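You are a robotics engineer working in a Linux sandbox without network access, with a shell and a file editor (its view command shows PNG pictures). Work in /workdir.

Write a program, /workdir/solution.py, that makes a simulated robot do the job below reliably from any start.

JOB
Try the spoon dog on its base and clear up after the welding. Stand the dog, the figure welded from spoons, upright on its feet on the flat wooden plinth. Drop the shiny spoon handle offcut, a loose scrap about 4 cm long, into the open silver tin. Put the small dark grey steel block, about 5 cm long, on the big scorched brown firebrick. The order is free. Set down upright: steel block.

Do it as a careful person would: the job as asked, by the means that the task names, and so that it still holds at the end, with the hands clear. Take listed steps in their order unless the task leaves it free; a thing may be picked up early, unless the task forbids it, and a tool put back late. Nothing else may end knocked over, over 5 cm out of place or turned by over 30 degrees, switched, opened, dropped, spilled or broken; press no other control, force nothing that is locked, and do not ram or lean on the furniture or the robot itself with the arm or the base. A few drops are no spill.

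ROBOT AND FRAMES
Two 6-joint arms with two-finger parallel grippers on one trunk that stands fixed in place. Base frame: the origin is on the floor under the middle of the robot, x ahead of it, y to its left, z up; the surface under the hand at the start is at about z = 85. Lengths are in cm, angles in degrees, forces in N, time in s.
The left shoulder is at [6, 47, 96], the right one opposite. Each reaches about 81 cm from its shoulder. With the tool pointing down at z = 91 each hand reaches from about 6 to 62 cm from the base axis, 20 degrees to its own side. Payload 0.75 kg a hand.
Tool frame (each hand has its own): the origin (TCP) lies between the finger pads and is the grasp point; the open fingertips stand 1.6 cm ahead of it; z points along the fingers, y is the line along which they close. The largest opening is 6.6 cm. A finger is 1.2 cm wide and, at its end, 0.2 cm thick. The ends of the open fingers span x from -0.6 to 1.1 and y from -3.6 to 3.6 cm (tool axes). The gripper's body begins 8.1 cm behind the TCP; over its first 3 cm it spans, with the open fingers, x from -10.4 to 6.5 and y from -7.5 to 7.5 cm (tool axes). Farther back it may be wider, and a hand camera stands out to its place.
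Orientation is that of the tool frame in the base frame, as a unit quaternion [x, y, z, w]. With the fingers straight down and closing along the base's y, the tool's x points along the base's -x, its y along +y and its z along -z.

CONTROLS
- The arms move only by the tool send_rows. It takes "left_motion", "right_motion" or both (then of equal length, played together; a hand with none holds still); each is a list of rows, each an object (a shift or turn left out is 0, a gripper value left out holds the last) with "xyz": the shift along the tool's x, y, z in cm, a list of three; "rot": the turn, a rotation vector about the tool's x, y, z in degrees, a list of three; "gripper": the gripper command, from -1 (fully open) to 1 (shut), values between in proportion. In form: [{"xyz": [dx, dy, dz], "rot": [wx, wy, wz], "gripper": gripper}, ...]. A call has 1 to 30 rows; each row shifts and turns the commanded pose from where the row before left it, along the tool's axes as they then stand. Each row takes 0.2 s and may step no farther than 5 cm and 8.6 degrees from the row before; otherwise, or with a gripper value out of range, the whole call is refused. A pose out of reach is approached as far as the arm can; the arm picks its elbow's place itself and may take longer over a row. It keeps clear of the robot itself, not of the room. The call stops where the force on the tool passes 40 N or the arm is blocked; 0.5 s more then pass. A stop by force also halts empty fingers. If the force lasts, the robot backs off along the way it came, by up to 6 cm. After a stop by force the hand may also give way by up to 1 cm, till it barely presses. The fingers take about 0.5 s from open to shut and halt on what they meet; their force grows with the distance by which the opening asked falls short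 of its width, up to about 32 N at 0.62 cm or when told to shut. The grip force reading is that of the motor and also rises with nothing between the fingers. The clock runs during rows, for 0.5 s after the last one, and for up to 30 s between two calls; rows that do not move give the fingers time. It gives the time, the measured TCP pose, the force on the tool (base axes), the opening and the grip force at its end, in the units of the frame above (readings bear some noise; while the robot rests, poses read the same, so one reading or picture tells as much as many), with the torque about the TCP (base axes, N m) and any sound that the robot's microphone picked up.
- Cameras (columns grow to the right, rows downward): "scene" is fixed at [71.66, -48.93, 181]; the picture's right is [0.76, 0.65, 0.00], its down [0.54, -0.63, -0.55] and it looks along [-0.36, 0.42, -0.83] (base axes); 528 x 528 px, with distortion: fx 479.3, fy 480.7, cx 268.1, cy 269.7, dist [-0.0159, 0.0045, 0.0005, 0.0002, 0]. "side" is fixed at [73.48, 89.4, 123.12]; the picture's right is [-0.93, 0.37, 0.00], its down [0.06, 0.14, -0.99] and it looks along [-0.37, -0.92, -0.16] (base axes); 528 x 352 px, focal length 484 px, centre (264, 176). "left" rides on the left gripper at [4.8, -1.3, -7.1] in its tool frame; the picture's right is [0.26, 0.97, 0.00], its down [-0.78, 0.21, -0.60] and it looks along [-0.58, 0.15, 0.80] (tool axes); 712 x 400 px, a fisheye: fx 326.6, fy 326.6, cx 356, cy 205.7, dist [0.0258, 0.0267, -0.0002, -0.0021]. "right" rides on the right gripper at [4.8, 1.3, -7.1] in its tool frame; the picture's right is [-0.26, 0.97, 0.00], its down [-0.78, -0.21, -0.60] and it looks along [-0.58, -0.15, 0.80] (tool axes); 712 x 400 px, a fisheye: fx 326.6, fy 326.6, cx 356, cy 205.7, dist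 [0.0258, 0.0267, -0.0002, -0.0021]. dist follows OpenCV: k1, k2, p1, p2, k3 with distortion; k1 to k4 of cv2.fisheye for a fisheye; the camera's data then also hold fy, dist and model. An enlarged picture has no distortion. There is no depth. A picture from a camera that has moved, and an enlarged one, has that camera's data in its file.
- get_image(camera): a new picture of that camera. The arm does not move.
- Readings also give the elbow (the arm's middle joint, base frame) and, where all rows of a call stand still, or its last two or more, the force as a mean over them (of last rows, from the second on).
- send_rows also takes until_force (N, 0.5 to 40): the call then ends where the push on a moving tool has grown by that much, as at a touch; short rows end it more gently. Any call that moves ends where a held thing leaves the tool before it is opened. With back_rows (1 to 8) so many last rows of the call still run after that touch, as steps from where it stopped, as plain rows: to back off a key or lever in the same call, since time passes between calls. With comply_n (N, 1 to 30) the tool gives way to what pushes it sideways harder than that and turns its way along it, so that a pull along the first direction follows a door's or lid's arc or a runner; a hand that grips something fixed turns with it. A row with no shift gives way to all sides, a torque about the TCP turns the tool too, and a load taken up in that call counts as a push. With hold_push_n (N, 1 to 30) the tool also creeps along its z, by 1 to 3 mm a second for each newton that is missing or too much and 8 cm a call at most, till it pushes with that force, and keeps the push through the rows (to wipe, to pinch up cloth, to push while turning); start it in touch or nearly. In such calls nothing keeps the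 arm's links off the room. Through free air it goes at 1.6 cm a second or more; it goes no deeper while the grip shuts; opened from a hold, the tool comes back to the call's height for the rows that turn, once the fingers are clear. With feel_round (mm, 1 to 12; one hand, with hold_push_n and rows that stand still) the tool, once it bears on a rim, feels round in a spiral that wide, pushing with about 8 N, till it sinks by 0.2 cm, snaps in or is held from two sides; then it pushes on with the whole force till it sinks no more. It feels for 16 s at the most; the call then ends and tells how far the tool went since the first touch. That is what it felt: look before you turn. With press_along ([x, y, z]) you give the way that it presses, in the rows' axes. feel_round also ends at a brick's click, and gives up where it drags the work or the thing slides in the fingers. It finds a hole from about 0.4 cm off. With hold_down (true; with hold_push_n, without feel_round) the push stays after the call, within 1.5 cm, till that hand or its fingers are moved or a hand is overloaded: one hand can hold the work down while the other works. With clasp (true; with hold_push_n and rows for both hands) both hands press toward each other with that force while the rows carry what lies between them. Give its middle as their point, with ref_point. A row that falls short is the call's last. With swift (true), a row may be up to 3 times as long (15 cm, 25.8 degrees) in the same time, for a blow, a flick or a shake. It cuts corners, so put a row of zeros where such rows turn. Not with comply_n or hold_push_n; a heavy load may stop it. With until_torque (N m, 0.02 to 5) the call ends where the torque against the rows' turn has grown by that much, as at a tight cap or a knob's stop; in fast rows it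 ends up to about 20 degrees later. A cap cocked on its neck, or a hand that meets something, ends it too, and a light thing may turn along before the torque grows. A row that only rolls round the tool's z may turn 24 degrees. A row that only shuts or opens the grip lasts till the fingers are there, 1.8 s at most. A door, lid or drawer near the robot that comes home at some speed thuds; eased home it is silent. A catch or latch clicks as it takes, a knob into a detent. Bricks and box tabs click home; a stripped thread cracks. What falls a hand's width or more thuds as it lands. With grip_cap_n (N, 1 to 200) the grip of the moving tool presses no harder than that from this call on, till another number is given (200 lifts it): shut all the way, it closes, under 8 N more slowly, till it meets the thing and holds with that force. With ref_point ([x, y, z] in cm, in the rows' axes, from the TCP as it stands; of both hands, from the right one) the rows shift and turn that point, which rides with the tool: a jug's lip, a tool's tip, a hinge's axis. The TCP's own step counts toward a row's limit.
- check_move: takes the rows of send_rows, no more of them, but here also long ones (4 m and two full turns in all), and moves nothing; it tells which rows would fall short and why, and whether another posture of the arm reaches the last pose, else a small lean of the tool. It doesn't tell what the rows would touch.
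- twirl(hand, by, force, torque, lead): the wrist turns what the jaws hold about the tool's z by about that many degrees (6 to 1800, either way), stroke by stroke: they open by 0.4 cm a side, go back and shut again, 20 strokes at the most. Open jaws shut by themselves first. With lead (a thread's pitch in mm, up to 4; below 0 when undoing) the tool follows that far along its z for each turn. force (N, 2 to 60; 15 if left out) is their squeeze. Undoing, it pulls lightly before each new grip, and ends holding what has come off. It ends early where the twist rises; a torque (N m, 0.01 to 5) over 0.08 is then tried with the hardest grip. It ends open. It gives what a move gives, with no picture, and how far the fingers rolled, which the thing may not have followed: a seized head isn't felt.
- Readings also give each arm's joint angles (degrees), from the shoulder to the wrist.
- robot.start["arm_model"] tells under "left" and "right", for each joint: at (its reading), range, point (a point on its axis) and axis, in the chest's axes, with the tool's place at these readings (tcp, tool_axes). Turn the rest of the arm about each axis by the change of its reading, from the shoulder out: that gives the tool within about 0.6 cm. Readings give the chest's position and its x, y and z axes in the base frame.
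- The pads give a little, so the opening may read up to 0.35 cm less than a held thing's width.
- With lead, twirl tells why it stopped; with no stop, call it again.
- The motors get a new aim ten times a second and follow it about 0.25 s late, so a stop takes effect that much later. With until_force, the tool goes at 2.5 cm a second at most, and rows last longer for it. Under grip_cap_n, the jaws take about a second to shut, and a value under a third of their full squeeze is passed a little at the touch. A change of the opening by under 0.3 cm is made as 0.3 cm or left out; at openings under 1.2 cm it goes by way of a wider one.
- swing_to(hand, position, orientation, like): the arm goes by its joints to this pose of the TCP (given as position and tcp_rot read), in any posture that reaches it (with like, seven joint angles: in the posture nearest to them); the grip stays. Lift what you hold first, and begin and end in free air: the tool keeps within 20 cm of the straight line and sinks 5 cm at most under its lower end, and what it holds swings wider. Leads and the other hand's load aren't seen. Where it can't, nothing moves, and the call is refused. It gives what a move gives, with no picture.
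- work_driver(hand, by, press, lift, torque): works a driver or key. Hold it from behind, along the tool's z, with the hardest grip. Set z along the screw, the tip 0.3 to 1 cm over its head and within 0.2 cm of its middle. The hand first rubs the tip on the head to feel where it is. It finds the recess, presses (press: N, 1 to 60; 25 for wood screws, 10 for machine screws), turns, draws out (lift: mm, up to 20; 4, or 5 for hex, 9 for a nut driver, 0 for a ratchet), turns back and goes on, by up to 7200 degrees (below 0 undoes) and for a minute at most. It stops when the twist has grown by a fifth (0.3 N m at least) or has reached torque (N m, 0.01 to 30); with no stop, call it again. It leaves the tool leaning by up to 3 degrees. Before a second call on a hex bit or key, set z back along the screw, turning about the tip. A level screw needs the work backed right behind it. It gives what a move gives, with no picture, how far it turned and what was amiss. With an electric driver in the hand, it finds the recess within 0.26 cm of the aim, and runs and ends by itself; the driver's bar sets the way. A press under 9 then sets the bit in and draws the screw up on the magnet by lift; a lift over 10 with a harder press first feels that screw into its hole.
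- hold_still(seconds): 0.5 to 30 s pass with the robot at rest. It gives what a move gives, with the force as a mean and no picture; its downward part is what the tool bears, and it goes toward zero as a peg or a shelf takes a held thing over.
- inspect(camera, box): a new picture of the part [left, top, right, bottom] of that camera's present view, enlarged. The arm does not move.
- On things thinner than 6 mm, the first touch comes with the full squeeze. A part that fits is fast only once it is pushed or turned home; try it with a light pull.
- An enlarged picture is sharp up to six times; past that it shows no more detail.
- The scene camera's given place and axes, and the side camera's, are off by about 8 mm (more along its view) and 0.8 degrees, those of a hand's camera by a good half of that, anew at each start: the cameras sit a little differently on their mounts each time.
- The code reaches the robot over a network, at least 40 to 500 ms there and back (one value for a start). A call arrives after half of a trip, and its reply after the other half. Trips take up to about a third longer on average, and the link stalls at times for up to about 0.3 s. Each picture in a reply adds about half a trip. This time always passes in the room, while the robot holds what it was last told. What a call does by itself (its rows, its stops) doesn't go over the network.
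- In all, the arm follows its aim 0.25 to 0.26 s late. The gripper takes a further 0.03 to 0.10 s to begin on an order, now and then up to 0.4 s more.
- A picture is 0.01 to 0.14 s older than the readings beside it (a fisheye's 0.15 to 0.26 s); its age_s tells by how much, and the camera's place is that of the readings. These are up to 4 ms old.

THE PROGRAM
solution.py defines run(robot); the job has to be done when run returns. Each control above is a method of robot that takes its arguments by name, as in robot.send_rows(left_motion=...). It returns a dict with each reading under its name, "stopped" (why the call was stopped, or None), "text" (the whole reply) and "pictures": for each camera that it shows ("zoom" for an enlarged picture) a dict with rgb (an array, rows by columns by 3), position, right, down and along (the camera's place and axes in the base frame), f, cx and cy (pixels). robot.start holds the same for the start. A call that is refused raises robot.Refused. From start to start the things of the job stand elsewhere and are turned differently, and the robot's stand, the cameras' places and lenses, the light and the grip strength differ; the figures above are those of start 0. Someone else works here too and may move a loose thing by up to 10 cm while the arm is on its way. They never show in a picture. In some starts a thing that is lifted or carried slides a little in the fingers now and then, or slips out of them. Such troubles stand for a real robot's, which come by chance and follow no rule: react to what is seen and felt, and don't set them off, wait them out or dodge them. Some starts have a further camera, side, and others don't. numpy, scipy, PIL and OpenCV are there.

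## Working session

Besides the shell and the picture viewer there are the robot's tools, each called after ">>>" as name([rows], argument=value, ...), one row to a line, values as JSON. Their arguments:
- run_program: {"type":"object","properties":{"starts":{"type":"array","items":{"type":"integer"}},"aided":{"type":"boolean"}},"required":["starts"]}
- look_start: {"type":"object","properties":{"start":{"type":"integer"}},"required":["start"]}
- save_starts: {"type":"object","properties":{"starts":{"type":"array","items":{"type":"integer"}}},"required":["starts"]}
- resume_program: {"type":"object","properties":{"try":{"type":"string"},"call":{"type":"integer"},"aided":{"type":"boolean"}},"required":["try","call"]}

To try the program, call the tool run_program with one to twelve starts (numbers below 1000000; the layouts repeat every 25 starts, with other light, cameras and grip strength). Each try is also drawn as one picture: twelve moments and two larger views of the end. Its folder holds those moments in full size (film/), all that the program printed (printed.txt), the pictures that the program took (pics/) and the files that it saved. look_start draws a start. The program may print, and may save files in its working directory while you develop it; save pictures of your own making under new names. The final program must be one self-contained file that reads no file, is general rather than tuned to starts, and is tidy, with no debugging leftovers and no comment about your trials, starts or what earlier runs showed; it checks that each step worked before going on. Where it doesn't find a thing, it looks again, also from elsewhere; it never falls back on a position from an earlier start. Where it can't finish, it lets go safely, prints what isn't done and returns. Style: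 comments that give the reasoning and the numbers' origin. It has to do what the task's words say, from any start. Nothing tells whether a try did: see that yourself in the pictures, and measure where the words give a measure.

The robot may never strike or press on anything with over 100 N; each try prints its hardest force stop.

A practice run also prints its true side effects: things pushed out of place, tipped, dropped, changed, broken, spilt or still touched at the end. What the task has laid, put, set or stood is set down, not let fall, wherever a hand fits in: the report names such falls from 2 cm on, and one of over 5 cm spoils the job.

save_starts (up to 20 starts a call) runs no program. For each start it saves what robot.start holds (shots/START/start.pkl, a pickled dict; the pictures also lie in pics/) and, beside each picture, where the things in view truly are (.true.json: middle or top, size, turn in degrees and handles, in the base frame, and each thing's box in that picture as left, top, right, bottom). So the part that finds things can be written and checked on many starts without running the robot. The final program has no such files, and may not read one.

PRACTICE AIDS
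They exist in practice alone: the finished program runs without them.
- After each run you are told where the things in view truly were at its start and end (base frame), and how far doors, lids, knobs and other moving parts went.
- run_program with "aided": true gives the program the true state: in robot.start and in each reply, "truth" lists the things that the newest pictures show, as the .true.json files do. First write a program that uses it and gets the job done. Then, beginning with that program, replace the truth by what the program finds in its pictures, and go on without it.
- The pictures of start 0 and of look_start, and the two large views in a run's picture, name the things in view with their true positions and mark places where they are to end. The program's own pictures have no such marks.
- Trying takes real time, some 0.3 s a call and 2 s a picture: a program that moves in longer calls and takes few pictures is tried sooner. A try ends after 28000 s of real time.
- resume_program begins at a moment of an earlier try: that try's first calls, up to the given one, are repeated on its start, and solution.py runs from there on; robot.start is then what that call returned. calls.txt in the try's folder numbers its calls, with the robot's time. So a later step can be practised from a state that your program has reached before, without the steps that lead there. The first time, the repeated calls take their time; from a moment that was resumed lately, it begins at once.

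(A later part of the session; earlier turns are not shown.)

View /workdir/view/a.png

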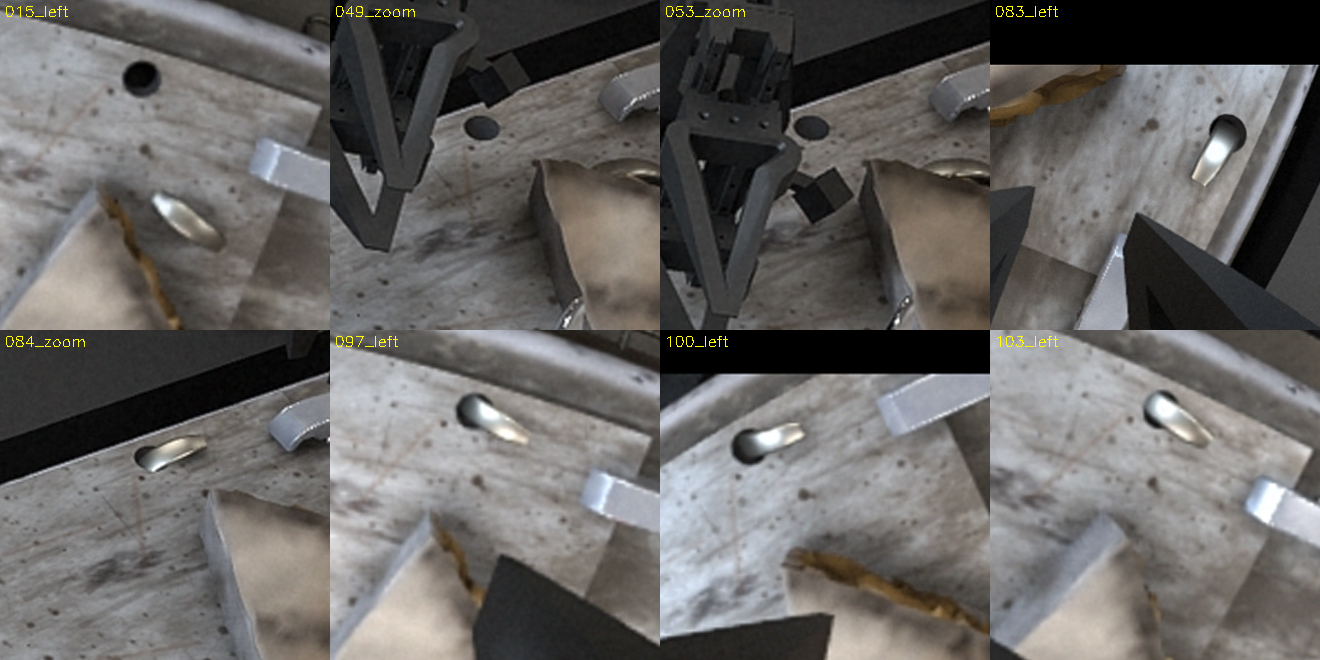

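```bash
cd /workdir && wc -l src/*.py && cat src/b_shapes.py
```

```text
   157 src/a_geometry.py
   220 src/b_shapes.py
   299 src/c_vision.py
   233 src/d_arm.py
   403 src/e_room.py
   250 src/f_plans.py
   393 src/g_job.py
  1955 total


# -------------------------------------------------------------------- shapes
# Shapes and sizes were measured in enlarged pictures; where a thing stands is always
# looked up anew. A shape's frame has its origin under its middle, x along its length.
# An edge is a row of nine numbers: a point, its direction, and a face's normal (the
# edge shows where that face does; zero for an edge that shows from everywhere).

BENCH, PLATE_TOP = 85.0, 87.0  # the welding plate is 2 cm thick


def outline(corners, step, closed=False, facing=(0, 0, 0)):
    """Edges about step apart along a chain of points."""
    P = np.asarray(corners, float)
    P = np.vstack([P, P[:1]]) if closed else P
    run = np.r_[0, np.cumsum(np.linalg.norm(np.diff(P, axis=0), axis=1))]
    count = max(1, int(round(run[-1] / step)))
    at = (np.arange(count) + 0.5) * run[-1] / count
    i = np.searchsorted(run, at) - 1
    along = unit(P[i + 1] - P[i])
    return np.hstack([P[i] + along * (at - run[i])[:, None], along, np.tile(facing, (count, 1))])


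def oval(heel, tip, across, egg=0.0):
    """The rim of a spoon's bowl, which narrows toward the tip; with egg = 0 an ellipse."""
    heel, tip, a = np.array(heel), np.array(tip), np.linspace(0, 2 * np.pi, 72, endpoint=False)
    width = np.sin(a) * (1 - egg * np.cos(a))
    return (heel + tip) / 2 + np.outer(np.cos(a), tip - heel) / 2 + np.outer(width, across)


def ring(x, y, z, radius):
    return oval((x - radius, y, z), (x + radius, y, z), (0, radius, 0))


def strip(nodes, step):
    """Both edges of a flat handle given by nodes (x, y, z, half width along y)."""
    nodes = np.array(nodes, float)
    return np.vstack([outline(nodes[:, :3] + side * nodes[:, 3:] * Y, step) for side in (-1, 1)])


def mirrored(edges):
    return np.vstack([edges, edges * np.tile([1, -1, 1], edges.shape[1] // 3)])


def rectangle(length, width):
    return np.array([(-1, -1), (1, -1), (1, 1), (-1, 1)]) * [length / 2, width / 2]


def prism(corners, height, step):
    """The edges of a slab with these corners (anticlockwise)."""
    foot = np.c_[corners, np.zeros(len(corners))]
    edges = []
    for a, b in zip(foot, np.roll(foot, -1, 0)):
        out = unit(np.cross(b - a, Z))
        edges += [outline([a + height * Z, b + height * Z], step), outline([a, b], step, facing=out)]
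        edges += [outline([c, c + height * Z], 2 * step, facing=out) for c in (a, b)]
    return np.vstack(edges)


def depth_in(corners, points):
    """How far inside the corners' convex hull the points lie, seen from above."""
    hull = cv2.convexHull(np.asarray(corners)[:, :2].astype(np.float32))[:, 0]
    inward = unit(np.roll(hull, -1, 0) - hull)[:, ::-1] * [-1, 1]
    return (np.asarray(points)[..., :2] @ inward.T - (hull * inward).sum(1)).min(-1)


def filled(corners, z, step):
    """Points all over a convex polygon."""
    P = np.asarray(corners, float)[:, :2]
    grid = np.stack(np.meshgrid(*[np.arange(a + step / 2, b, step) for a, b in zip(P.min(0), P.max(0))]), -1)
    inner = grid.reshape(-1, 2)[depth_in(P, grid.reshape(-1, 2)) > 0]
    return np.c_[inner, np.full(len(inner), z)]


def border(corners, z, margin, step):
    """Points round a polygon, margin outside it (inside it for a negative margin)."""
    edges = outline(np.c_[corners, np.full(len(corners), z)], step, closed=True)
    return edges[:, :3] + margin * np.cross(edges[:, 3:6], Z)


def carried(T, edges):
    """The edges of a shape that has the pose T."""
    return np.hstack([apply(T, edges[:, :3]), edges[:, 3:6] @ T[:3, :3].T, edges[:, 6:] @ T[:3, :3].T])


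Rest = namedtuple("Rest", "frame look")  # a way to lie: the thing's pose in the level frame of its look
# A quality in which a thing differs from what is round it, by how much, from which height
# up, and what that counts in a score beside the edges' 1.
Cue = namedtuple("Cue", "quality contrast lowest weight", defaults=[0, 0.7])


class Shape:
    """What a thing looks like and what room it takes.

    parts: convex sets of points that together make up the thing.
    cell: the grid of the search. headings: the range in which to seek.
    enough: the score from which a match is believed, between those of true and false matches.
    """

    def __init__(self, name, edges, parts, cell, headings, enough, cue=None):
        self.name, self.edges, self.parts = name, edges, parts
        self.cell, self.headings, self.enough, self.cue = cell, headings, enough, cue
        self.rests = [Rest(np.eye(4), self)]
        corners = np.vstack(parts)
        self.soles = corners[corners[:, 2] < 0.25]
        self.radius, self.height = np.hypot(*corners[:, :2].T).max(), corners[:, 2].max()
        self.footprint = cv2.convexHull(corners[:, :2].astype(np.float32))[:, 0].astype(float)
        self.body = np.vstack([edges[:, :3]] + [filled(p, p[:, 2].max(), 1.0) for p in parts])
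        self.middle, self.small = self.body.mean(0), self.radius < 4
        outermost = corners[ConvexHull(corners, qhull_options="QJ").vertices]  # thinned out, for speed
        self.outermost = outermost[np.unique(np.round(outermost / (self.radius / 6)), axis=0, return_index=True)[1]]
        # Any long edge in the room matches one side of a small thing, but it runs on past the ends.
        length, width = self.footprint.max(0)
        self.beyond = [outline([(end * (length + 0.5), y, z), (end * (length + 2.5), y, z)], 0.3)
                       for end in (-1, 1) for y in np.linspace(-width, width, 5) for z in (0, self.height)
                       if self.small]

    def may_lie(self, down, look=None):
        """Add the rest in which this direction of the thing points down."""
        down = unit(np.array(down, float))
        axes = turn(unit(np.cross(down, -Z)), np.degrees(np.arccos(-down[2])))
        corners = np.vstack(self.parts) @ axes.T
        frame = pose(-np.r_[(corners.min(0) + corners.max(0))[:2] / 2, corners[:, 2].min()], axes)
        self.rests.append(Rest(frame, look or Shape(
            self.name, carried(frame, self.edges), [apply(frame, part) for part in self.parts],
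            self.cell, self.headings, self.enough, self.cue)))

    def rest(self, T):
        """The rest that is nearest to the pose T."""
        return max(self.rests, key=lambda rest: rest.frame[2, :3] @ T[2, :3])

    def resting(self, T, floor):
        """The pose under T in which the thing would lie on a floor at this height."""
        frame = self.rest(T).frame
        level = T @ inverse(frame)
        return pose(np.r_[level[:2, 3], floor], turn(Z, heading(level))) @ frame


def slab(name, corners, height, cell, headings, enough, cue):
    solid = np.vstack([np.c_[corners, np.full(len(corners), z)] for z in (0, height)])
    return Shape(name, prism(corners, height, 2.5 * cell), [solid], cell, headings, enough, cue)


def dome(rim, bulge):
    """A spoon's bowl, as a part."""
    return np.vstack([rim[::4], (rim[::4] + rim.mean(0)) / 2 + bulge])


def lengths(nodes):
    """The straight lengths of a handle, as parts."""
    ends = [np.array([(x, y - w, z), (x, y + w, z)]) for x, y, z, w in nodes]
    return [np.vstack(pair) for pair in zip(ends, ends[1:])]


# The dog stands on the rims of two spoon bowls; head and ears are three more.
FOOT = oval((-8.6, 3.0, 0), (-1.79, 3.22, 0), (0.27, 2.04, 0), 0.16)
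HEAD = oval((4.89, 0, 11.74), (12.13, 0, 11.14), (0, 2.13, 0), 0.17)
EAR = oval((5.83, 1.28, 12.35), (5.21, 2.53, 16.75), (0.07, 1.36, -0.38), 0.23)
LEG = [(-8.76, 2.65, 0.44, 0.28), (-10.12, 2.41, 2.31, 0.15), (-7.37, 1.61, 7.96, 0.67),
       (-8.76, 1.17, 10.72, 0.81), (-9.39, 1.01, 12.04, 0.42)]
BACK = [(-8.75, 0, 10.59, 0.38), (-7.67, 0, 10.58, 0.67), (-3.07, 0, 10.11, 0.42),
        (2.46, 0, 9.43, 0.24), (3.74, 0, 10.23, 0.29), (4.76, 0, 11.77, 0.28)]
TAIL = [(-9.62, 0, 10.71, 0.13), (-10.96, 0, 12.46, 0.2), (-11.69, 0, 14.43, 0.49),
        (-11.93, 0, 16.63, 0.84), (-12.04, 0, 18.24, 0.54)]
DOG = Shape("spoon dog",
            np.vstack([mirrored(np.vstack([outline(FOOT, 0.6, True), outline(EAR, 0.6, True), strip(LEG, 0.6)])),
                       outline(HEAD, 0.6, True), strip(BACK, 0.6), strip(TAIL, 0.6)]),
            [part * [1, side, 1] for part in [dome(FOOT, 0.9 * Z), dome(EAR, -0.6 * X)] + lengths(LEG)
             for side in (-1, 1)] + [dome(HEAD, 0.9 * Z)] + lengths(BACK) + lengths(TAIL),
            cell=0.25, headings=(0, 360), enough=0.33)

# The offcut is an arch on its two ends. It glints all over, with plain metal round it.
ARCH = [(-2.18, 0, 0.03, 0.24), (-1.3, 0, 0.66, 0.53), (-0.3, 0, 0.99, 0.57), (1, 0, 0.68, 0.5), (2.1, 0, 0.2, 0.34)]
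OFFCUT = Shape("offcut",
               np.vstack([strip(ARCH, 0.22)] + [outline([(x, -w, z), (x, w, z)], 0.22) for x, _, z, w in ARCH[::4]]),
               [np.vstack(lengths(ARCH))], cell=0.12, headings=(0, 360), enough=0.5, cue=Cue("busy", 0.4))

# Darkness leads to the block but does not prove it: its top shines, and behind the plate all is dark.
BLOCK = slab("steel block", rectangle(5, 2), 2.4, 0.15, (0, 180), 0.44, Cue("dark", 0.5, weight=0))
PLINTH = slab("plinth", rectangle(26, 13), 2.5, 0.35, (0, 180), 0.72, Cue("warm", 0.8))
BRICK = slab("firebrick", [(-12.24, -1.97), (7.56, -9.42), (12.86, 4.5), (-0.27, 9.54)], 2.87,
             0.35, (0, 360), 0.4, Cue("warm", 0.25, 2.8))

# How things lie after a fall: the faces of their hulls that are stable under their weight.
for way_down in ((0.62, 0, -0.78), (-0.1, 0.98, 0.17), (-0.1, -0.98, 0.17)):  # on its nose or a side
    DOG.may_lie(way_down)
for way_down in ((0.23, 0, 0.97), (0, 0.98, -0.2)):  # upside down or on edge
    OFFCUT.may_lie(way_down)
BLOCK.may_lie(Y, slab(BLOCK.name, rectangle(5, 2.4), 2, BLOCK.cell, BLOCK.headings, BLOCK.enough, BLOCK.cue))

TIN_RADIUS, TIN_HEIGHT = 5.0, 11.5
TIN = Shape("tin", outline(ring(0, 0, TIN_HEIGHT, TIN_RADIUS - 0.1), 0.6, True),
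            [np.vstack([ring(0, 0, z, TIN_RADIUS)[::3] for z in (0, TIN_HEIGHT)])],
            cell=0.25, headings=(0, 1), enough=0.55)

# The plate's frame lies in its top. It has eight bolt holes and lies about square to the robot.
PLATE_CORNERS = rectangle(30.9, 57.4)
HOLES = [(x, y) for x in (-13.95, 13.8) for y in (-23.33, -8.0, 6.5, 20.6)]
PLATE = Shape("welding plate",
              np.vstack([outline(ring(x, y, 0, 0.8), 0.45, True) for x, y in HOLES]
                        + [prism(PLATE_CORNERS, 2, 1.3) - [0, 0, 2, 0, 0, 0, 0, 0, 0]]),
              [np.c_[PLATE_CORNERS, np.zeros(4)]], cell=0.25, headings=(-20, 20), enough=0.35)


def finger_edges(gap):
    """The fingers' outline as a hand camera sees it: tip, inner and outer edge (tool frame)."""
    one = np.vstack([outline([(0.88, 0, 1.62), (-0.08, 0, 1.62)], 0.14),
                     outline([(-0.08, 0, 1.62), (-1.76, 0.46, -3)], 0.2),
                     outline([(0.88, 0.2, 1.62), (1.6, 1.75, -2)], 0.17)])
    one[:, 1] += gap / 2
    return mirrored(one)


def finger_parts(gap):
    """Each finger as two convex parts, a wedge and the knuckle on its camera side."""
    wedge = [(x, y, 1.62) for x in (-0.08, 0.88) for y in (0, 0.2)]
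    wedge += [(x, y, -7) for x in (-3.2, 2.6) for y in (0.85, 3.9)]
    knuckle = np.vstack([oval((1.0, y, -5.4), (3.45, y, -5.4), (0, 0, 1.25))[::6] for y in (0.65, 2.8)])
    knuckle = np.vstack([knuckle, [(1.9, 0.55, -3.6), (1.9, 2.6, -3.6)]])
    return [(part + gap / 2 * Y) * [1, side, 1] for part in (np.array(wedge), knuckle) for side in (-1, 1)]
```

```bash
cd /workdir && cat src/e_room.py
```

```text
# ---------------------------------------------------------------------- room


class Trouble(Exception):
    """A step did not work; the text says what was seen or felt."""


CUBE = np.array(list(product((0, 1), repeat=3)))
# The gripper's body as boxes in the tool frame: finger rail, wrist, motor and camera.
BOXES = np.array([(-3.5, -7.5, -11.5, 3.2, 7.5, -8.1), (-3.5, -3.5, -23.5, 3.5, 3.5, -8.1),
                  (-10.5, -2.5, -14, -3, 2.5, -8.1), (3, -3, -10.5, 6.5, 3, -6.4)])
BODY = BOXES[:, None, :3] + CUBE * (BOXES[:, 3:] - BOXES[:, :3])[:, None]
FINGER_FACES = [ConvexHull(part).equations for part in finger_parts(0)[1::2]]
LINK_RADIUS = 4.5
TURRET, TURRET_TOP = 12.0, 106.0  # an arm's foot and turret are 11 cm round and end a little over the shoulder
CEILING = 140.0  # for the wrist; the bench lamp's head hangs at about 145
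LIFT = 1.5  # a thing is carried this high over where it is taken and set down


class Room:
    """The arms, the bench and where the things were last seen."""

    def __init__(self, robot):
        self.robot = robot
        self.arms = [Arm(robot, side) for side in ("left", "right")]
        self.overview = View(robot.start["pictures"]["scene"])
        self.correction = np.eye(4)  # of the fixed camera's pose
        self.bench = None
        self.at = {}
        self.first = []  # the fixed camera's tiles before anything was touched
        self.upset = None  # a thing that was lost from sight or hand, and may lie any way up

    # ---- seeing

    def robot_parts(self):
        """Hands and links (7 cm thick) as convex parts, to be left out of the fixed camera's pictures."""
        parts = []
        for arm in self.arms:
            tool = arm.tool
            parts += [apply(tool, part) for part in list(BODY) + finger_parts(arm.gap)]
            joints = forward(arm.foot, arm.posture(tool))[1][1:4]
            parts += [np.vstack([p + (2 * CUBE - 1) * 3.5 for p in pair]) for pair in zip(joints, joints[1:])]
        return parts

    def enlarged(self, box):
        view = View(self.robot.inspect(camera="scene", box=[int(b) for b in box])["pictures"]["zoom"])
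        return view.at(self.correction @ view.frame).without(self.robot_parts(), margin=6)

    def tiles(self):
        """The bench within the arms' reach, through the fixed camera, about three times enlarged."""
        uv = self.overview.project(filled(rectangle(55, 110) + [50, 0], BENCH, 4))
        size = np.array(self.overview.open.shape[::-1])
        boxes = [np.r_[low, low + 0.36 * size] for low in 0.32 * size * np.indices((3, 3)).reshape(2, -1).T]
        return [self.enlarged(b) for b in boxes if ((uv > b[:2] + 10) & (uv < b[2:] - 10)).all(1).sum() > 3]

    def changes(self, tiles):
        """The parts of the tiles that look otherwise than at first. Grain makes under 4 %, a thing 30 %."""
        views = [copy.copy(tile) for tile in tiles]
        for view, first in zip(views, self.first):
            sharp, soft = (cv2.GaussianBlur(view.tone - first.tone, (0, 0), width) for width in (1.5, 6))
            changed = np.linalg.norm(sharp - soft, axis=-1) > 0.12  # light and shadows change softly
            shown = cv2.erode(view.open * first.open, np.ones((13, 13)))
            view.open = view.open & cv2.dilate(changed * shown, np.ones((21, 21)))
        return views

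    def close_up(self, point, radius):
        """The fixed camera's enlarged picture of what is round a point."""
        camera = self.overview.at(self.correction @ self.overview.frame)
        size = np.array(camera.open.shape[::-1])
        half = min(radius * camera.focal[0] / np.linalg.norm(point - camera.eye), size.min() / 2)
        middle = np.clip(camera.project(point), half, size - half)
        return self.enlarged(np.r_[middle - half, middle + half])

    def parts(self, shapes):
        return [apply(self.at[shape], part) for shape in shapes if shape in self.at for part in shape.parts]

    def top(self, shape):
        return apply(self.at[shape], shape.outermost)[:, 2].max()

    def floor(self, shape):
        """The height of what a thing lies on."""
        levels = np.unique(self.ground(self.bench.grid[::20, ::20], shape))
        return levels[np.abs(levels - apply(self.at[shape], shape.outermost)[:, 2].min()).argmin()]

    def ground(self, points, shape=None):
        """The height at which a shape would rest at these points."""
        z = self.bench.height(points)
        for slab in (PLINTH, BRICK):
            if slab in self.at and shape not in (PLINTH, BRICK, TIN):
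                z = np.where(depth_in(self.parts([slab])[0], points) > 0, self.top(slab), z)
        return z

    def unhidden(self, views, shape, floor, near):
        """The views less what is tall enough, and near enough to the camera, to hide this thing."""
        taller = self.parts(other for other in self.at
                            if other is not shape and self.top(other) > floor + shape.height - 0.5)
        clear = []
        for view in views:
            far = np.inf if near is None else np.linalg.norm(near[:3, 3] - view.eye) + shape.radius
            sight = view.frame[:3, 2] if near is None else near[:3, 3] - view.eye
            clear.append(view.without(part for part in taller if ((part - view.eye) @ sight > 0).all()
                                      and np.linalg.norm(part - view.eye, axis=1).min() < far))
        return clear

    def seek(self, shape, views, near=None, within=13.0, floors=None, among=()):
        """Find a shape in the views, near a pose or anywhere, and note it. True if it is there.

        With among, only places that one of these views shows come into question, and what
        looked like the thing there from the first counts against them.
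        """
        spots = self.bench.grid[5::10, 5::10].reshape(-1, 3)
        if near is not None:
            spots = spots[np.hypot(*(spots - near[:3, 3])[:, :2].T) < within]
        elif shape is not TIN:  # the others belong on the plate; farther off lie things much like them
            spots = spots[depth_in(self.bench.corners, spots) > -8]
        spots = np.c_[spots[:, :2], self.ground(spots, shape)]
        last = shape.rests[0] if near is None else shape.rest(near)
        matches = []
        for floor in floors or np.unique(spots[:, 2]):
            here = spots[np.abs(spots[:, 2] - floor) < 0.3]
            for other in self.at:  # two things cannot stand in one place
                if other not in (shape, DOG) and self.top(other) > floor + 0.5 > self.floor(other):
                    here = here[depth_in(self.parts([other])[0], here) < -0.25 * shape.radius]
            if among and len(here):
                here = here[np.any([view.shows(view.project(here + shape.height / 2 * Z))
                                    for view in self.unhidden(among, shape, floor, None)], 0)]
            clear = self.unhidden(views, shape, floor, near)
            for rest in shape.rests if shape is self.upset else [last]:
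                frame, look = rest
                count = 6 + len(here) // 60 if shape.small else 5
                guesses = search(look, clear, floor, here, count) if len(here) else []
                if near is not None and rest is last:
                    guesses += [T for T in [near @ inverse(frame)] if abs(T[2, 3] - floor) < 0.6]
                # A fallen thing has several rests a few degrees apart.
                spread = (1, 1, 0.03, 1e-3, 1e-3, 0.2) if look is shape else (1, 1, 0.1, 0.04, 0.04, 0.2)
                for T in (settle(look, clear, guess, spread) for guess in guesses):
                    stale = max(0, score(look, self.first, T) - 0.15) if among else 0
                    matches.append((score(look, clear, T) - stale, T @ frame))
        self.debug = sorted(matches, key=lambda match: -match[0])
        believed = []
        for value, T in matches:
            # It takes less to believe that a thing is where it was (bare plate scores under half
            # of enough), and of two matches that which is placed or turned as before is likelier.
            T = T if near is None else facing(shape, T, near)
            still = near is not None and not displaced(shape, near, T)
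            alike = near is not None and shape is not self.upset and (shape is TIN or apart(near, T)[1] < 25)
            if value >= (0.55 if still else 1) * shape.enough:
                believed.append((value + 0.2 * (int(still) + alike) * shape.enough, T))
        if believed:
            self.at[shape] = max(believed, key=lambda match: match[0])[1]
        return bool(believed)

    def review(self, shapes, views):
        """Look again for those of the things whose places are in view; returns whether each is there."""
        seen = {}
        for shape in sorted(shapes, key=lambda shape: -shape.radius):  # the big ones hide the others
            T, floor = self.at[shape], self.floor(shape)
            # A level outline tells little where it is seen from under 25 degrees above.
            steep = [view for view in views
                     if shape is DOG or unit(view.eye - np.r_[T[:2, 3], self.top(shape)])[2] > 0.42]
            shown = [view.shows(view.project(apply(T, shape.edges[:, :3]))).mean()
                     for view in self.unhidden(steep, shape, floor, T)]
            if max(shown, default=0) > 0.3:
                seen[shape] = self.seek(shape, steep, T, floors=[floor])
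        return seen

    def find_plate(self, views):
        """Find the plate, and by its known height and level correct the fixed camera."""
        anywhere = filled(rectangle(45, 120) + [42, 0], PLATE_TOP, 1.0)
        plinth = search(PLINTH, views, PLATE_TOP, anywhere, 1)[0]
        clear = [view.without([apply(plinth, PLINTH.parts[0])]) for view in views]
        # The holes repeat along the plate; that it carries the plinth tells which is which.
        spots = anywhere[depth_in(PLATE_CORNERS + plinth[:2, 3], anywhere) > 1.5]
        holes = PLATE.edges[np.hypot(*(np.abs(PLATE.edges[:, None, :2] - HOLES)).T).min(0) < 0.9]
        matches = []
        for guess in search(PLATE, clear, PLATE_TOP, spots, 4):
            def corrected(x):
                change = twisted(guess, np.r_[0, 0, x[:3], 0]) @ inverse(guess)
                return change, twisted(guess, np.r_[x[3:5], 0, 0, 0, x[5]])

            def scene(x, edges):
                change, plate = corrected(x)
                return [(view.at(change @ view.frame), carried(plate, edges)) for view in clear]

            spread = [1.5, 0.015, 0.015, 2, 2, 0.05]  # the camera's height and lean; the plate's place and heading
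            x = fit_edges(lambda x: scene(x, np.vstack([holes, PLATE.edges[::3]])), np.zeros(6), spread, 1.2, 0.15)
            x = fit_edges(lambda x: scene(x, np.vstack([holes, PLATE.edges[::6]])), x, spread, 0.5)
            change, plate = corrected(x)
            matches.append((score(PLATE, [view.at(change @ view.frame) for view in clear], plate), change, plate))
        best, change, plate = max(matches, key=lambda match: match[0])
        self.debug = sorted(matches, key=lambda match: -match[0])
        if best < PLATE.enough:
            return None
        self.correction, self.bench = change @ self.correction, Bench(plate)
        self.first = [view.at(change @ view.frame) for view in views]
        return list(self.first)

    # ---- keeping clear

    def obstacles(self, but=None):
        """Points of what the robot must not touch, in three sets: the dog, the tin, and the rest."""
        # The earth clamp bites the plate's rear left corner, its lever rising away from it.
        # Beside the plate stand bent spoons up to 12 cm tall; before it, nothing over 5 cm.
        clamp = [(x, y, min(1.8 + 0.3 * (y - 26.6), 6)) for x in (-13.4, -11.6) for y in np.arange(26.6, 46, 1.0)]
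        beside = [(x, side * y, 10.5) for x in range(-12, 20, 4) for y in range(40, 64, 4) for side in (-1, 1)]
        before = apply(self.bench.plate, [(x, y, 3) for x in range(20, 48, 4) for y in range(-52, 56, 4)])
        for shape in {BLOCK, OFFCUT} & set(self.at):  # where one of these has fallen, it lies in the open
            before = before[np.linalg.norm(before - self.at[shape][:3, 3], axis=1) > 12]
        bodies = {shape: apply(T, shape.body) for shape, T in self.at.items() if shape is not but}
        dog, tin = (bodies.pop(shape, np.zeros((1, 3))) for shape in (DOG, TIN))
        return dog, tin, np.vstack([apply(self.bench.plate, clamp + beside), before, *bodies.values()])

    def clearance(self, arm, T, gap, point_sets):
        """The arm's least distance from each set of points; all but the fingers count 1 cm fatter."""
        elbow, wrist = forward(arm.foot, arm.posture(T))[1][2:4]
        least = []
        for points in point_sets:
            p = (points - T[:3, 3]) @ T[:3, :3]
            p = p[np.linalg.norm(p + 9 * Z, axis=1) < 22]
            out = np.maximum(BOXES[:, :3] - p[:, None], p[:, None] - BOXES[:, 3:])
            distances = [(np.linalg.norm(out.clip(0), axis=-1) + out.max(-1).clip(None, 0)).min(initial=9) - 1]
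            p[:, 1] = np.abs(p[:, 1]) - gap / 2
            distances += [(p @ planes[:, :3].T + planes[:, 3]).max(1).min(initial=9) for planes in FINGER_FACES]
            along = ((points - elbow) @ (wrist - elbow) / FOREARM ** 2).clip(0, 1)
            off_forearm = np.linalg.norm(points - elbow - along[:, None] * (wrist - elbow), axis=1).min()
            least.append(min(distances + [off_forearm - LINK_RADIUS - 1]))
        # With the last set count the plate, the lamp, and the arm's own turret.
        corners = np.vstack([apply(T, BODY).reshape(-1, 3), wrist - LINK_RADIUS * Z])
        least[-1] = min(least[-1], corners[:, 2].min() - PLATE_TOP - 1, CEILING - wrist[2],
                        off_turret(arm, corners).min())
        return np.array(least)

    def hazards(self, arm, T, gap, held, grip):
        """For many tool poses: the distances from the three sets of obstacles, and a load's risk."""
        wrist, q = T[:, :3, 3] - HAND * T[:, :3, 2], np.radians(arm.posture(T) + [0, SET_OFF, 0, 0, 0, 0]).T
        elbow = arm.foot + UPPER_ARM * np.c_[np.sin(q[1]) * np.cos(q[0]), np.sin(q[1]) * np.sin(q[0]), np.cos(q[1])]
        balls = hand_balls(gap)
        if held:  # a load may pass 1 cm closer than the hand, for it is carried slowly
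            load = apply(inverse(grip), held.outermost)
            balls = np.vstack([np.c_[load, np.full(len(load), -1)], balls])
        hand = balls[:, :3] @ T[:, :3, :3].transpose(0, 2, 1) + T[:, None, :3, 3]
        centres = np.hstack([hand, np.linspace(wrist, elbow, 8, axis=1)])
        radii = np.r_[balls[:, 3], np.full(8, LINK_RADIUS + 1)]
        dog, tin, low = (nearness(points, centres, r).min(1)
                         for points, r in zip(self.obstacles(held), (radii.clip(0), radii.clip(0), radii)))
        above = centres[..., 2] - self.ground(centres)
        # The turret does not move and is well known, so 3 cm less room will do there.
        turret = (off_turret(arm, hand) - balls[:, 3] + 3).min(1)
        low = np.minimum.reduce([low, (above - radii).min(1), CEILING - wrist[:, 2], turret])
        if not held:
            return (dog, tin, low), 0
        # What slips tumbles the farther the higher it falls, and must not go over the bench's edge.
        fall, inside = above[:, :len(load)].min(1), centres[:, :len(load), 0].mean(1) - self.bench.rear
        return (dog, tin, low), 0.4 * fall + 2 * (3 + 0.7 * fall - inside).clip(0)

    def route(self, arm, A, B, gap, held=None, grip=None):
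        """The cost and the poses of the safest way from A to B; infinity and None if there is none.

        The ways tried are a few spines, each bent sideways and up over a lattice. The soft arm
        strays by up to 2.5 cm, so it keeps about twice that from the dog and the tin where it can.
        Costs are in cm of free way: a cm that grazes the dog counts as 40, the tin 24, the rest 16.
        """
        if held:
            feet = apply(A @ inverse(grip), held.outermost)
            A = shifted(A, max(0, LIFT - (feet[:, 2] - self.ground(feet)).min()) * Z)
        found = [(np.inf, None)]
        for spine in spines(arm, A, B, level=held in (DOG, BLOCK)):
            nodes, ends = lattice(arm, spine)
            T = nodes.reshape(-1, 4, 4)
            usable = np.flatnonzero(arm.slack(T) > min(*arm.slack(T[ends]), 0) - 4)  # 4 of the 7 degrees to spare
            rooms, danger = self.hazards(arm, T[usable], gap, held, grip)
            away = np.linalg.norm(T[usable, None, :3, 3] - T[ends, :3, 3], axis=-1)
            for room, wanted, weight in zip(rooms, (6, 4.5, 3.2), (40, 24, 16)):
                # Near the two ends the way may be as tight as they are.
                least = np.minimum(1.5, (room[np.searchsorted(usable, ends)] - 0.5 + 0.2 * away).min(1))
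                danger = danger + np.where(room < least, np.inf, weight * (1 - room / wanted).clip(0) ** 2)
            risk = np.full(len(T), np.inf)
            risk[usable] = danger
            found.append(cheapest_path(arm, nodes, risk, ends))
        self.debug = [round(f[0]) if f[1] else None for f in found[1:]]
        return cheapest(found)[0]

    def travel(self, arm, B, held=None, grip=None):
        """Go to B by a clear way, with the other arm out of it; slowly with a load. False if stopped."""
        if B is not arm.home:
            self.park(other for other in self.arms if other is not arm)
        _, way = self.route(arm, arm.tool, B, arm.gap, held, grip)
        if way is None:
            raise Trouble(f"the {arm.side} arm has no clear way")
        return arm.follow(way, 1.5 if held else 3.0)

    def go(self, arm, B):
        """Take an empty hand to B; after a stop the way is planned anew."""
        if not any(self.travel(arm, B) for _ in range(2)):
            raise Trouble(f"the {arm.side} arm is stopped on its way")

    def park(self, arms):
        """Take the arms to their own sides, clear of the work and of the fixed camera's view."""
        for arm in arms:
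            if apart(arm.tool, arm.home)[0] > 6:
                self.go(arm, arm.home)


def displaced(shape, A, B):
    """Whether two places of a thing differ by more than its finding can be off."""
    return np.linalg.norm(apply(A, shape.middle) - apply(B, shape.middle)) > 1.2


def facing(shape, T, earlier):
    """T or, for a thing that looks the same either way, T turned end for end if that is likelier."""
    frame = shape.rest(T).frame
    both = [T] if shape in (DOG, BRICK) else [T, T @ inverse(frame) @ pose(axes=turn(Z, 180)) @ frame]
    if shape is BLOCK and lean(T) > 45 > lean(earlier):  # it has toppled, and so its top leads
        return max(both, key=lambda U: U[:3, 2] @ (apply(U, shape.middle) - earlier[:3, 3]))
    return max(both, key=lambda U: U[:3, 0] @ earlier[:3, 0])


def cheapest(options):
    return sorted(options, key=lambda option: option[0])


def off_turret(arm, points):
    return np.maximum(np.linalg.norm((points - arm.foot)[..., :2], axis=-1) - TURRET, points[..., 2] - TURRET_TOP)


def hand_balls(gap):
    """The hand as balls (x, y, z, radius) in the tool frame, about 1 cm fatter than it is."""
    balls = [(0.4 + 0.08 * z, side * (gap / 2 + 0.5 - 0.25 * z), z, 1.3 - 0.33 * z)
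             for z in (1.2, 0, -1.5, -3.3, -5.8) for side in (-1, 1)]
    for low, high in BOXES.reshape(-1, 2, 3):
        counts = np.ceil((high - low) / 3.9).astype(int)
        cell = (high - low) / counts
        balls += [(*(low + cell * np.add(index, 0.5)), np.linalg.norm(cell) / 2) for index in np.ndindex(*counts)]
    return np.array(balls)


def nearness(points, centres, radii):
    """The balls' distances from the nearest of the points, or 6 where that is more."""
    distances = np.full(centres.shape[:-1], np.inf)
    near = centres[..., 2] - radii < points[:, 2].max() + 6
    distances[near] = cKDTree(points).query(centres[near], distance_upper_bound=6 + radii.max())[0]
    return np.minimum(distances - radii, 6)


def spines(arm, A, B, level):
    """Plain ways from A to B in steps of 2.5 cm: straight, turning evenly, early or late; or by the joints."""
    distance, angle = apart(A, B)
    twist, (first, last) = twist_between(A, B), arm.posture(np.array([A, B]))
    for start, share in ((0, 1), (0, 0.5), (0.5, 0.5)) if angle > 30 else ((0, 1),):
        s = np.linspace(0, 1, 2 + int(max(distance / 2.5, angle / share / 9)))
        turned = ((s - start) / share).clip(0, 1)
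        yield np.array([twisted(A, np.r_[a * twist[:3], b * twist[3:]]) for a, b in zip(s, turned)])
    if not level and distance + angle > 20:
        count = 2 + int(max(distance / 2.5, np.abs(last - first).max() / 7))
        yield np.array([A] + [forward(arm.foot, q)[0] for q in np.linspace(first, last, count)[1:-1]] + [B])


def lattice(arm, spine):
    """The spine's poses at several offsets to its side and heights, and the indices of its ends."""
    (A, B), offsets = spine[[0, -1], :3, 3], np.arange(-15, 15.1, 2.5)
    heights = min(A[2], B[2]) + np.r_[0:6, 6:18:2, 18:40:3]  # finest low down, where loads are carried
    heights = np.sort(np.r_[heights[(heights < 124) & (np.abs(heights - max(A[2], B[2])) > 0.4)], max(A[2], B[2])])
    nodes = np.tile(spine[:, None, None], (1, len(offsets), len(heights), 1, 1))
    nodes[..., :3, 3] += offsets[:, None, None] * unit(np.cross(B - A, Z))
    nodes[..., 2, 3] = heights
    nodes = reachable(arm, nodes)
    ends = [(k, len(offsets) // 2, np.abs(heights - spine[k, 2, 3]).argmin()) for k in (0, len(spine) - 1)]
    for end in ends:
        nodes[end] = spine[end[0]]
    return nodes, np.ravel_multi_index(np.transpose(ends), nodes.shape[:3])


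def cheapest_path(arm, nodes, risk, ends):
    """The cost and the poses of the way through a lattice on which length times risk is least."""
    T = nodes.reshape(-1, 4, 4)
    q, index = arm.posture(T), np.pad(np.arange(len(T)).reshape(nodes.shape[:3]), 1, constant_values=-1)
    pairs = np.vstack([np.c_[index.ravel(), np.roll(index, step, (0, 1, 2)).ravel()]
                       for step in product((0, -1), (-1, 0, 1), (-1, 0, 1)) if any(step)])
    i, j = pairs[(pairs >= 0).all(1) & np.isfinite(risk[pairs]).all(1)].T
    turning = np.abs(q[i] - q[j]).max(1)
    length = np.hypot(np.linalg.norm(T[i, :3, 3] - T[j, :3, 3], axis=1), turning / 5) + 0.01
    calm = turning < 18  # or the wrist would have to spin
    graph = csr_matrix(((length * (1 + (risk[i] + risk[j]) / 2))[calm], (i[calm], j[calm])), (len(T), len(T)))
    costs, before = dijkstra(graph, indices=ends[0], return_predecessors=True)
    if np.isinf(costs[ends[1]]):
        return np.inf, None
    path = [ends[1]]
    while path[0] != ends[0]:
        path.insert(0, before[path[0]])
    way = T[path]
    way[1:-1, :3, 3] = (way[:-2, :3, 3] + 4 * way[1:-1, :3, 3] + way[2:, :3, 3]) / 6  # round the corners
    return costs[ends[1]], list(way)


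def reachable(arm, T):
    """The tool pose (or poses) T, drawn level toward the shoulder till the 60.6 cm long arm is a little bent."""
    wrist = T[..., :3, 3] - HAND * T[..., :3, 2] - arm.foot
    excess = np.linalg.norm(wrist[..., :2], axis=-1) - np.sqrt(np.maximum(59.5 ** 2 - wrist[..., 2] ** 2, 1))
    T = T.copy()
    T[..., :3, 3] -= np.maximum(excess, 0)[..., None] * unit(wrist * [1, 1, 0])
    return T
```

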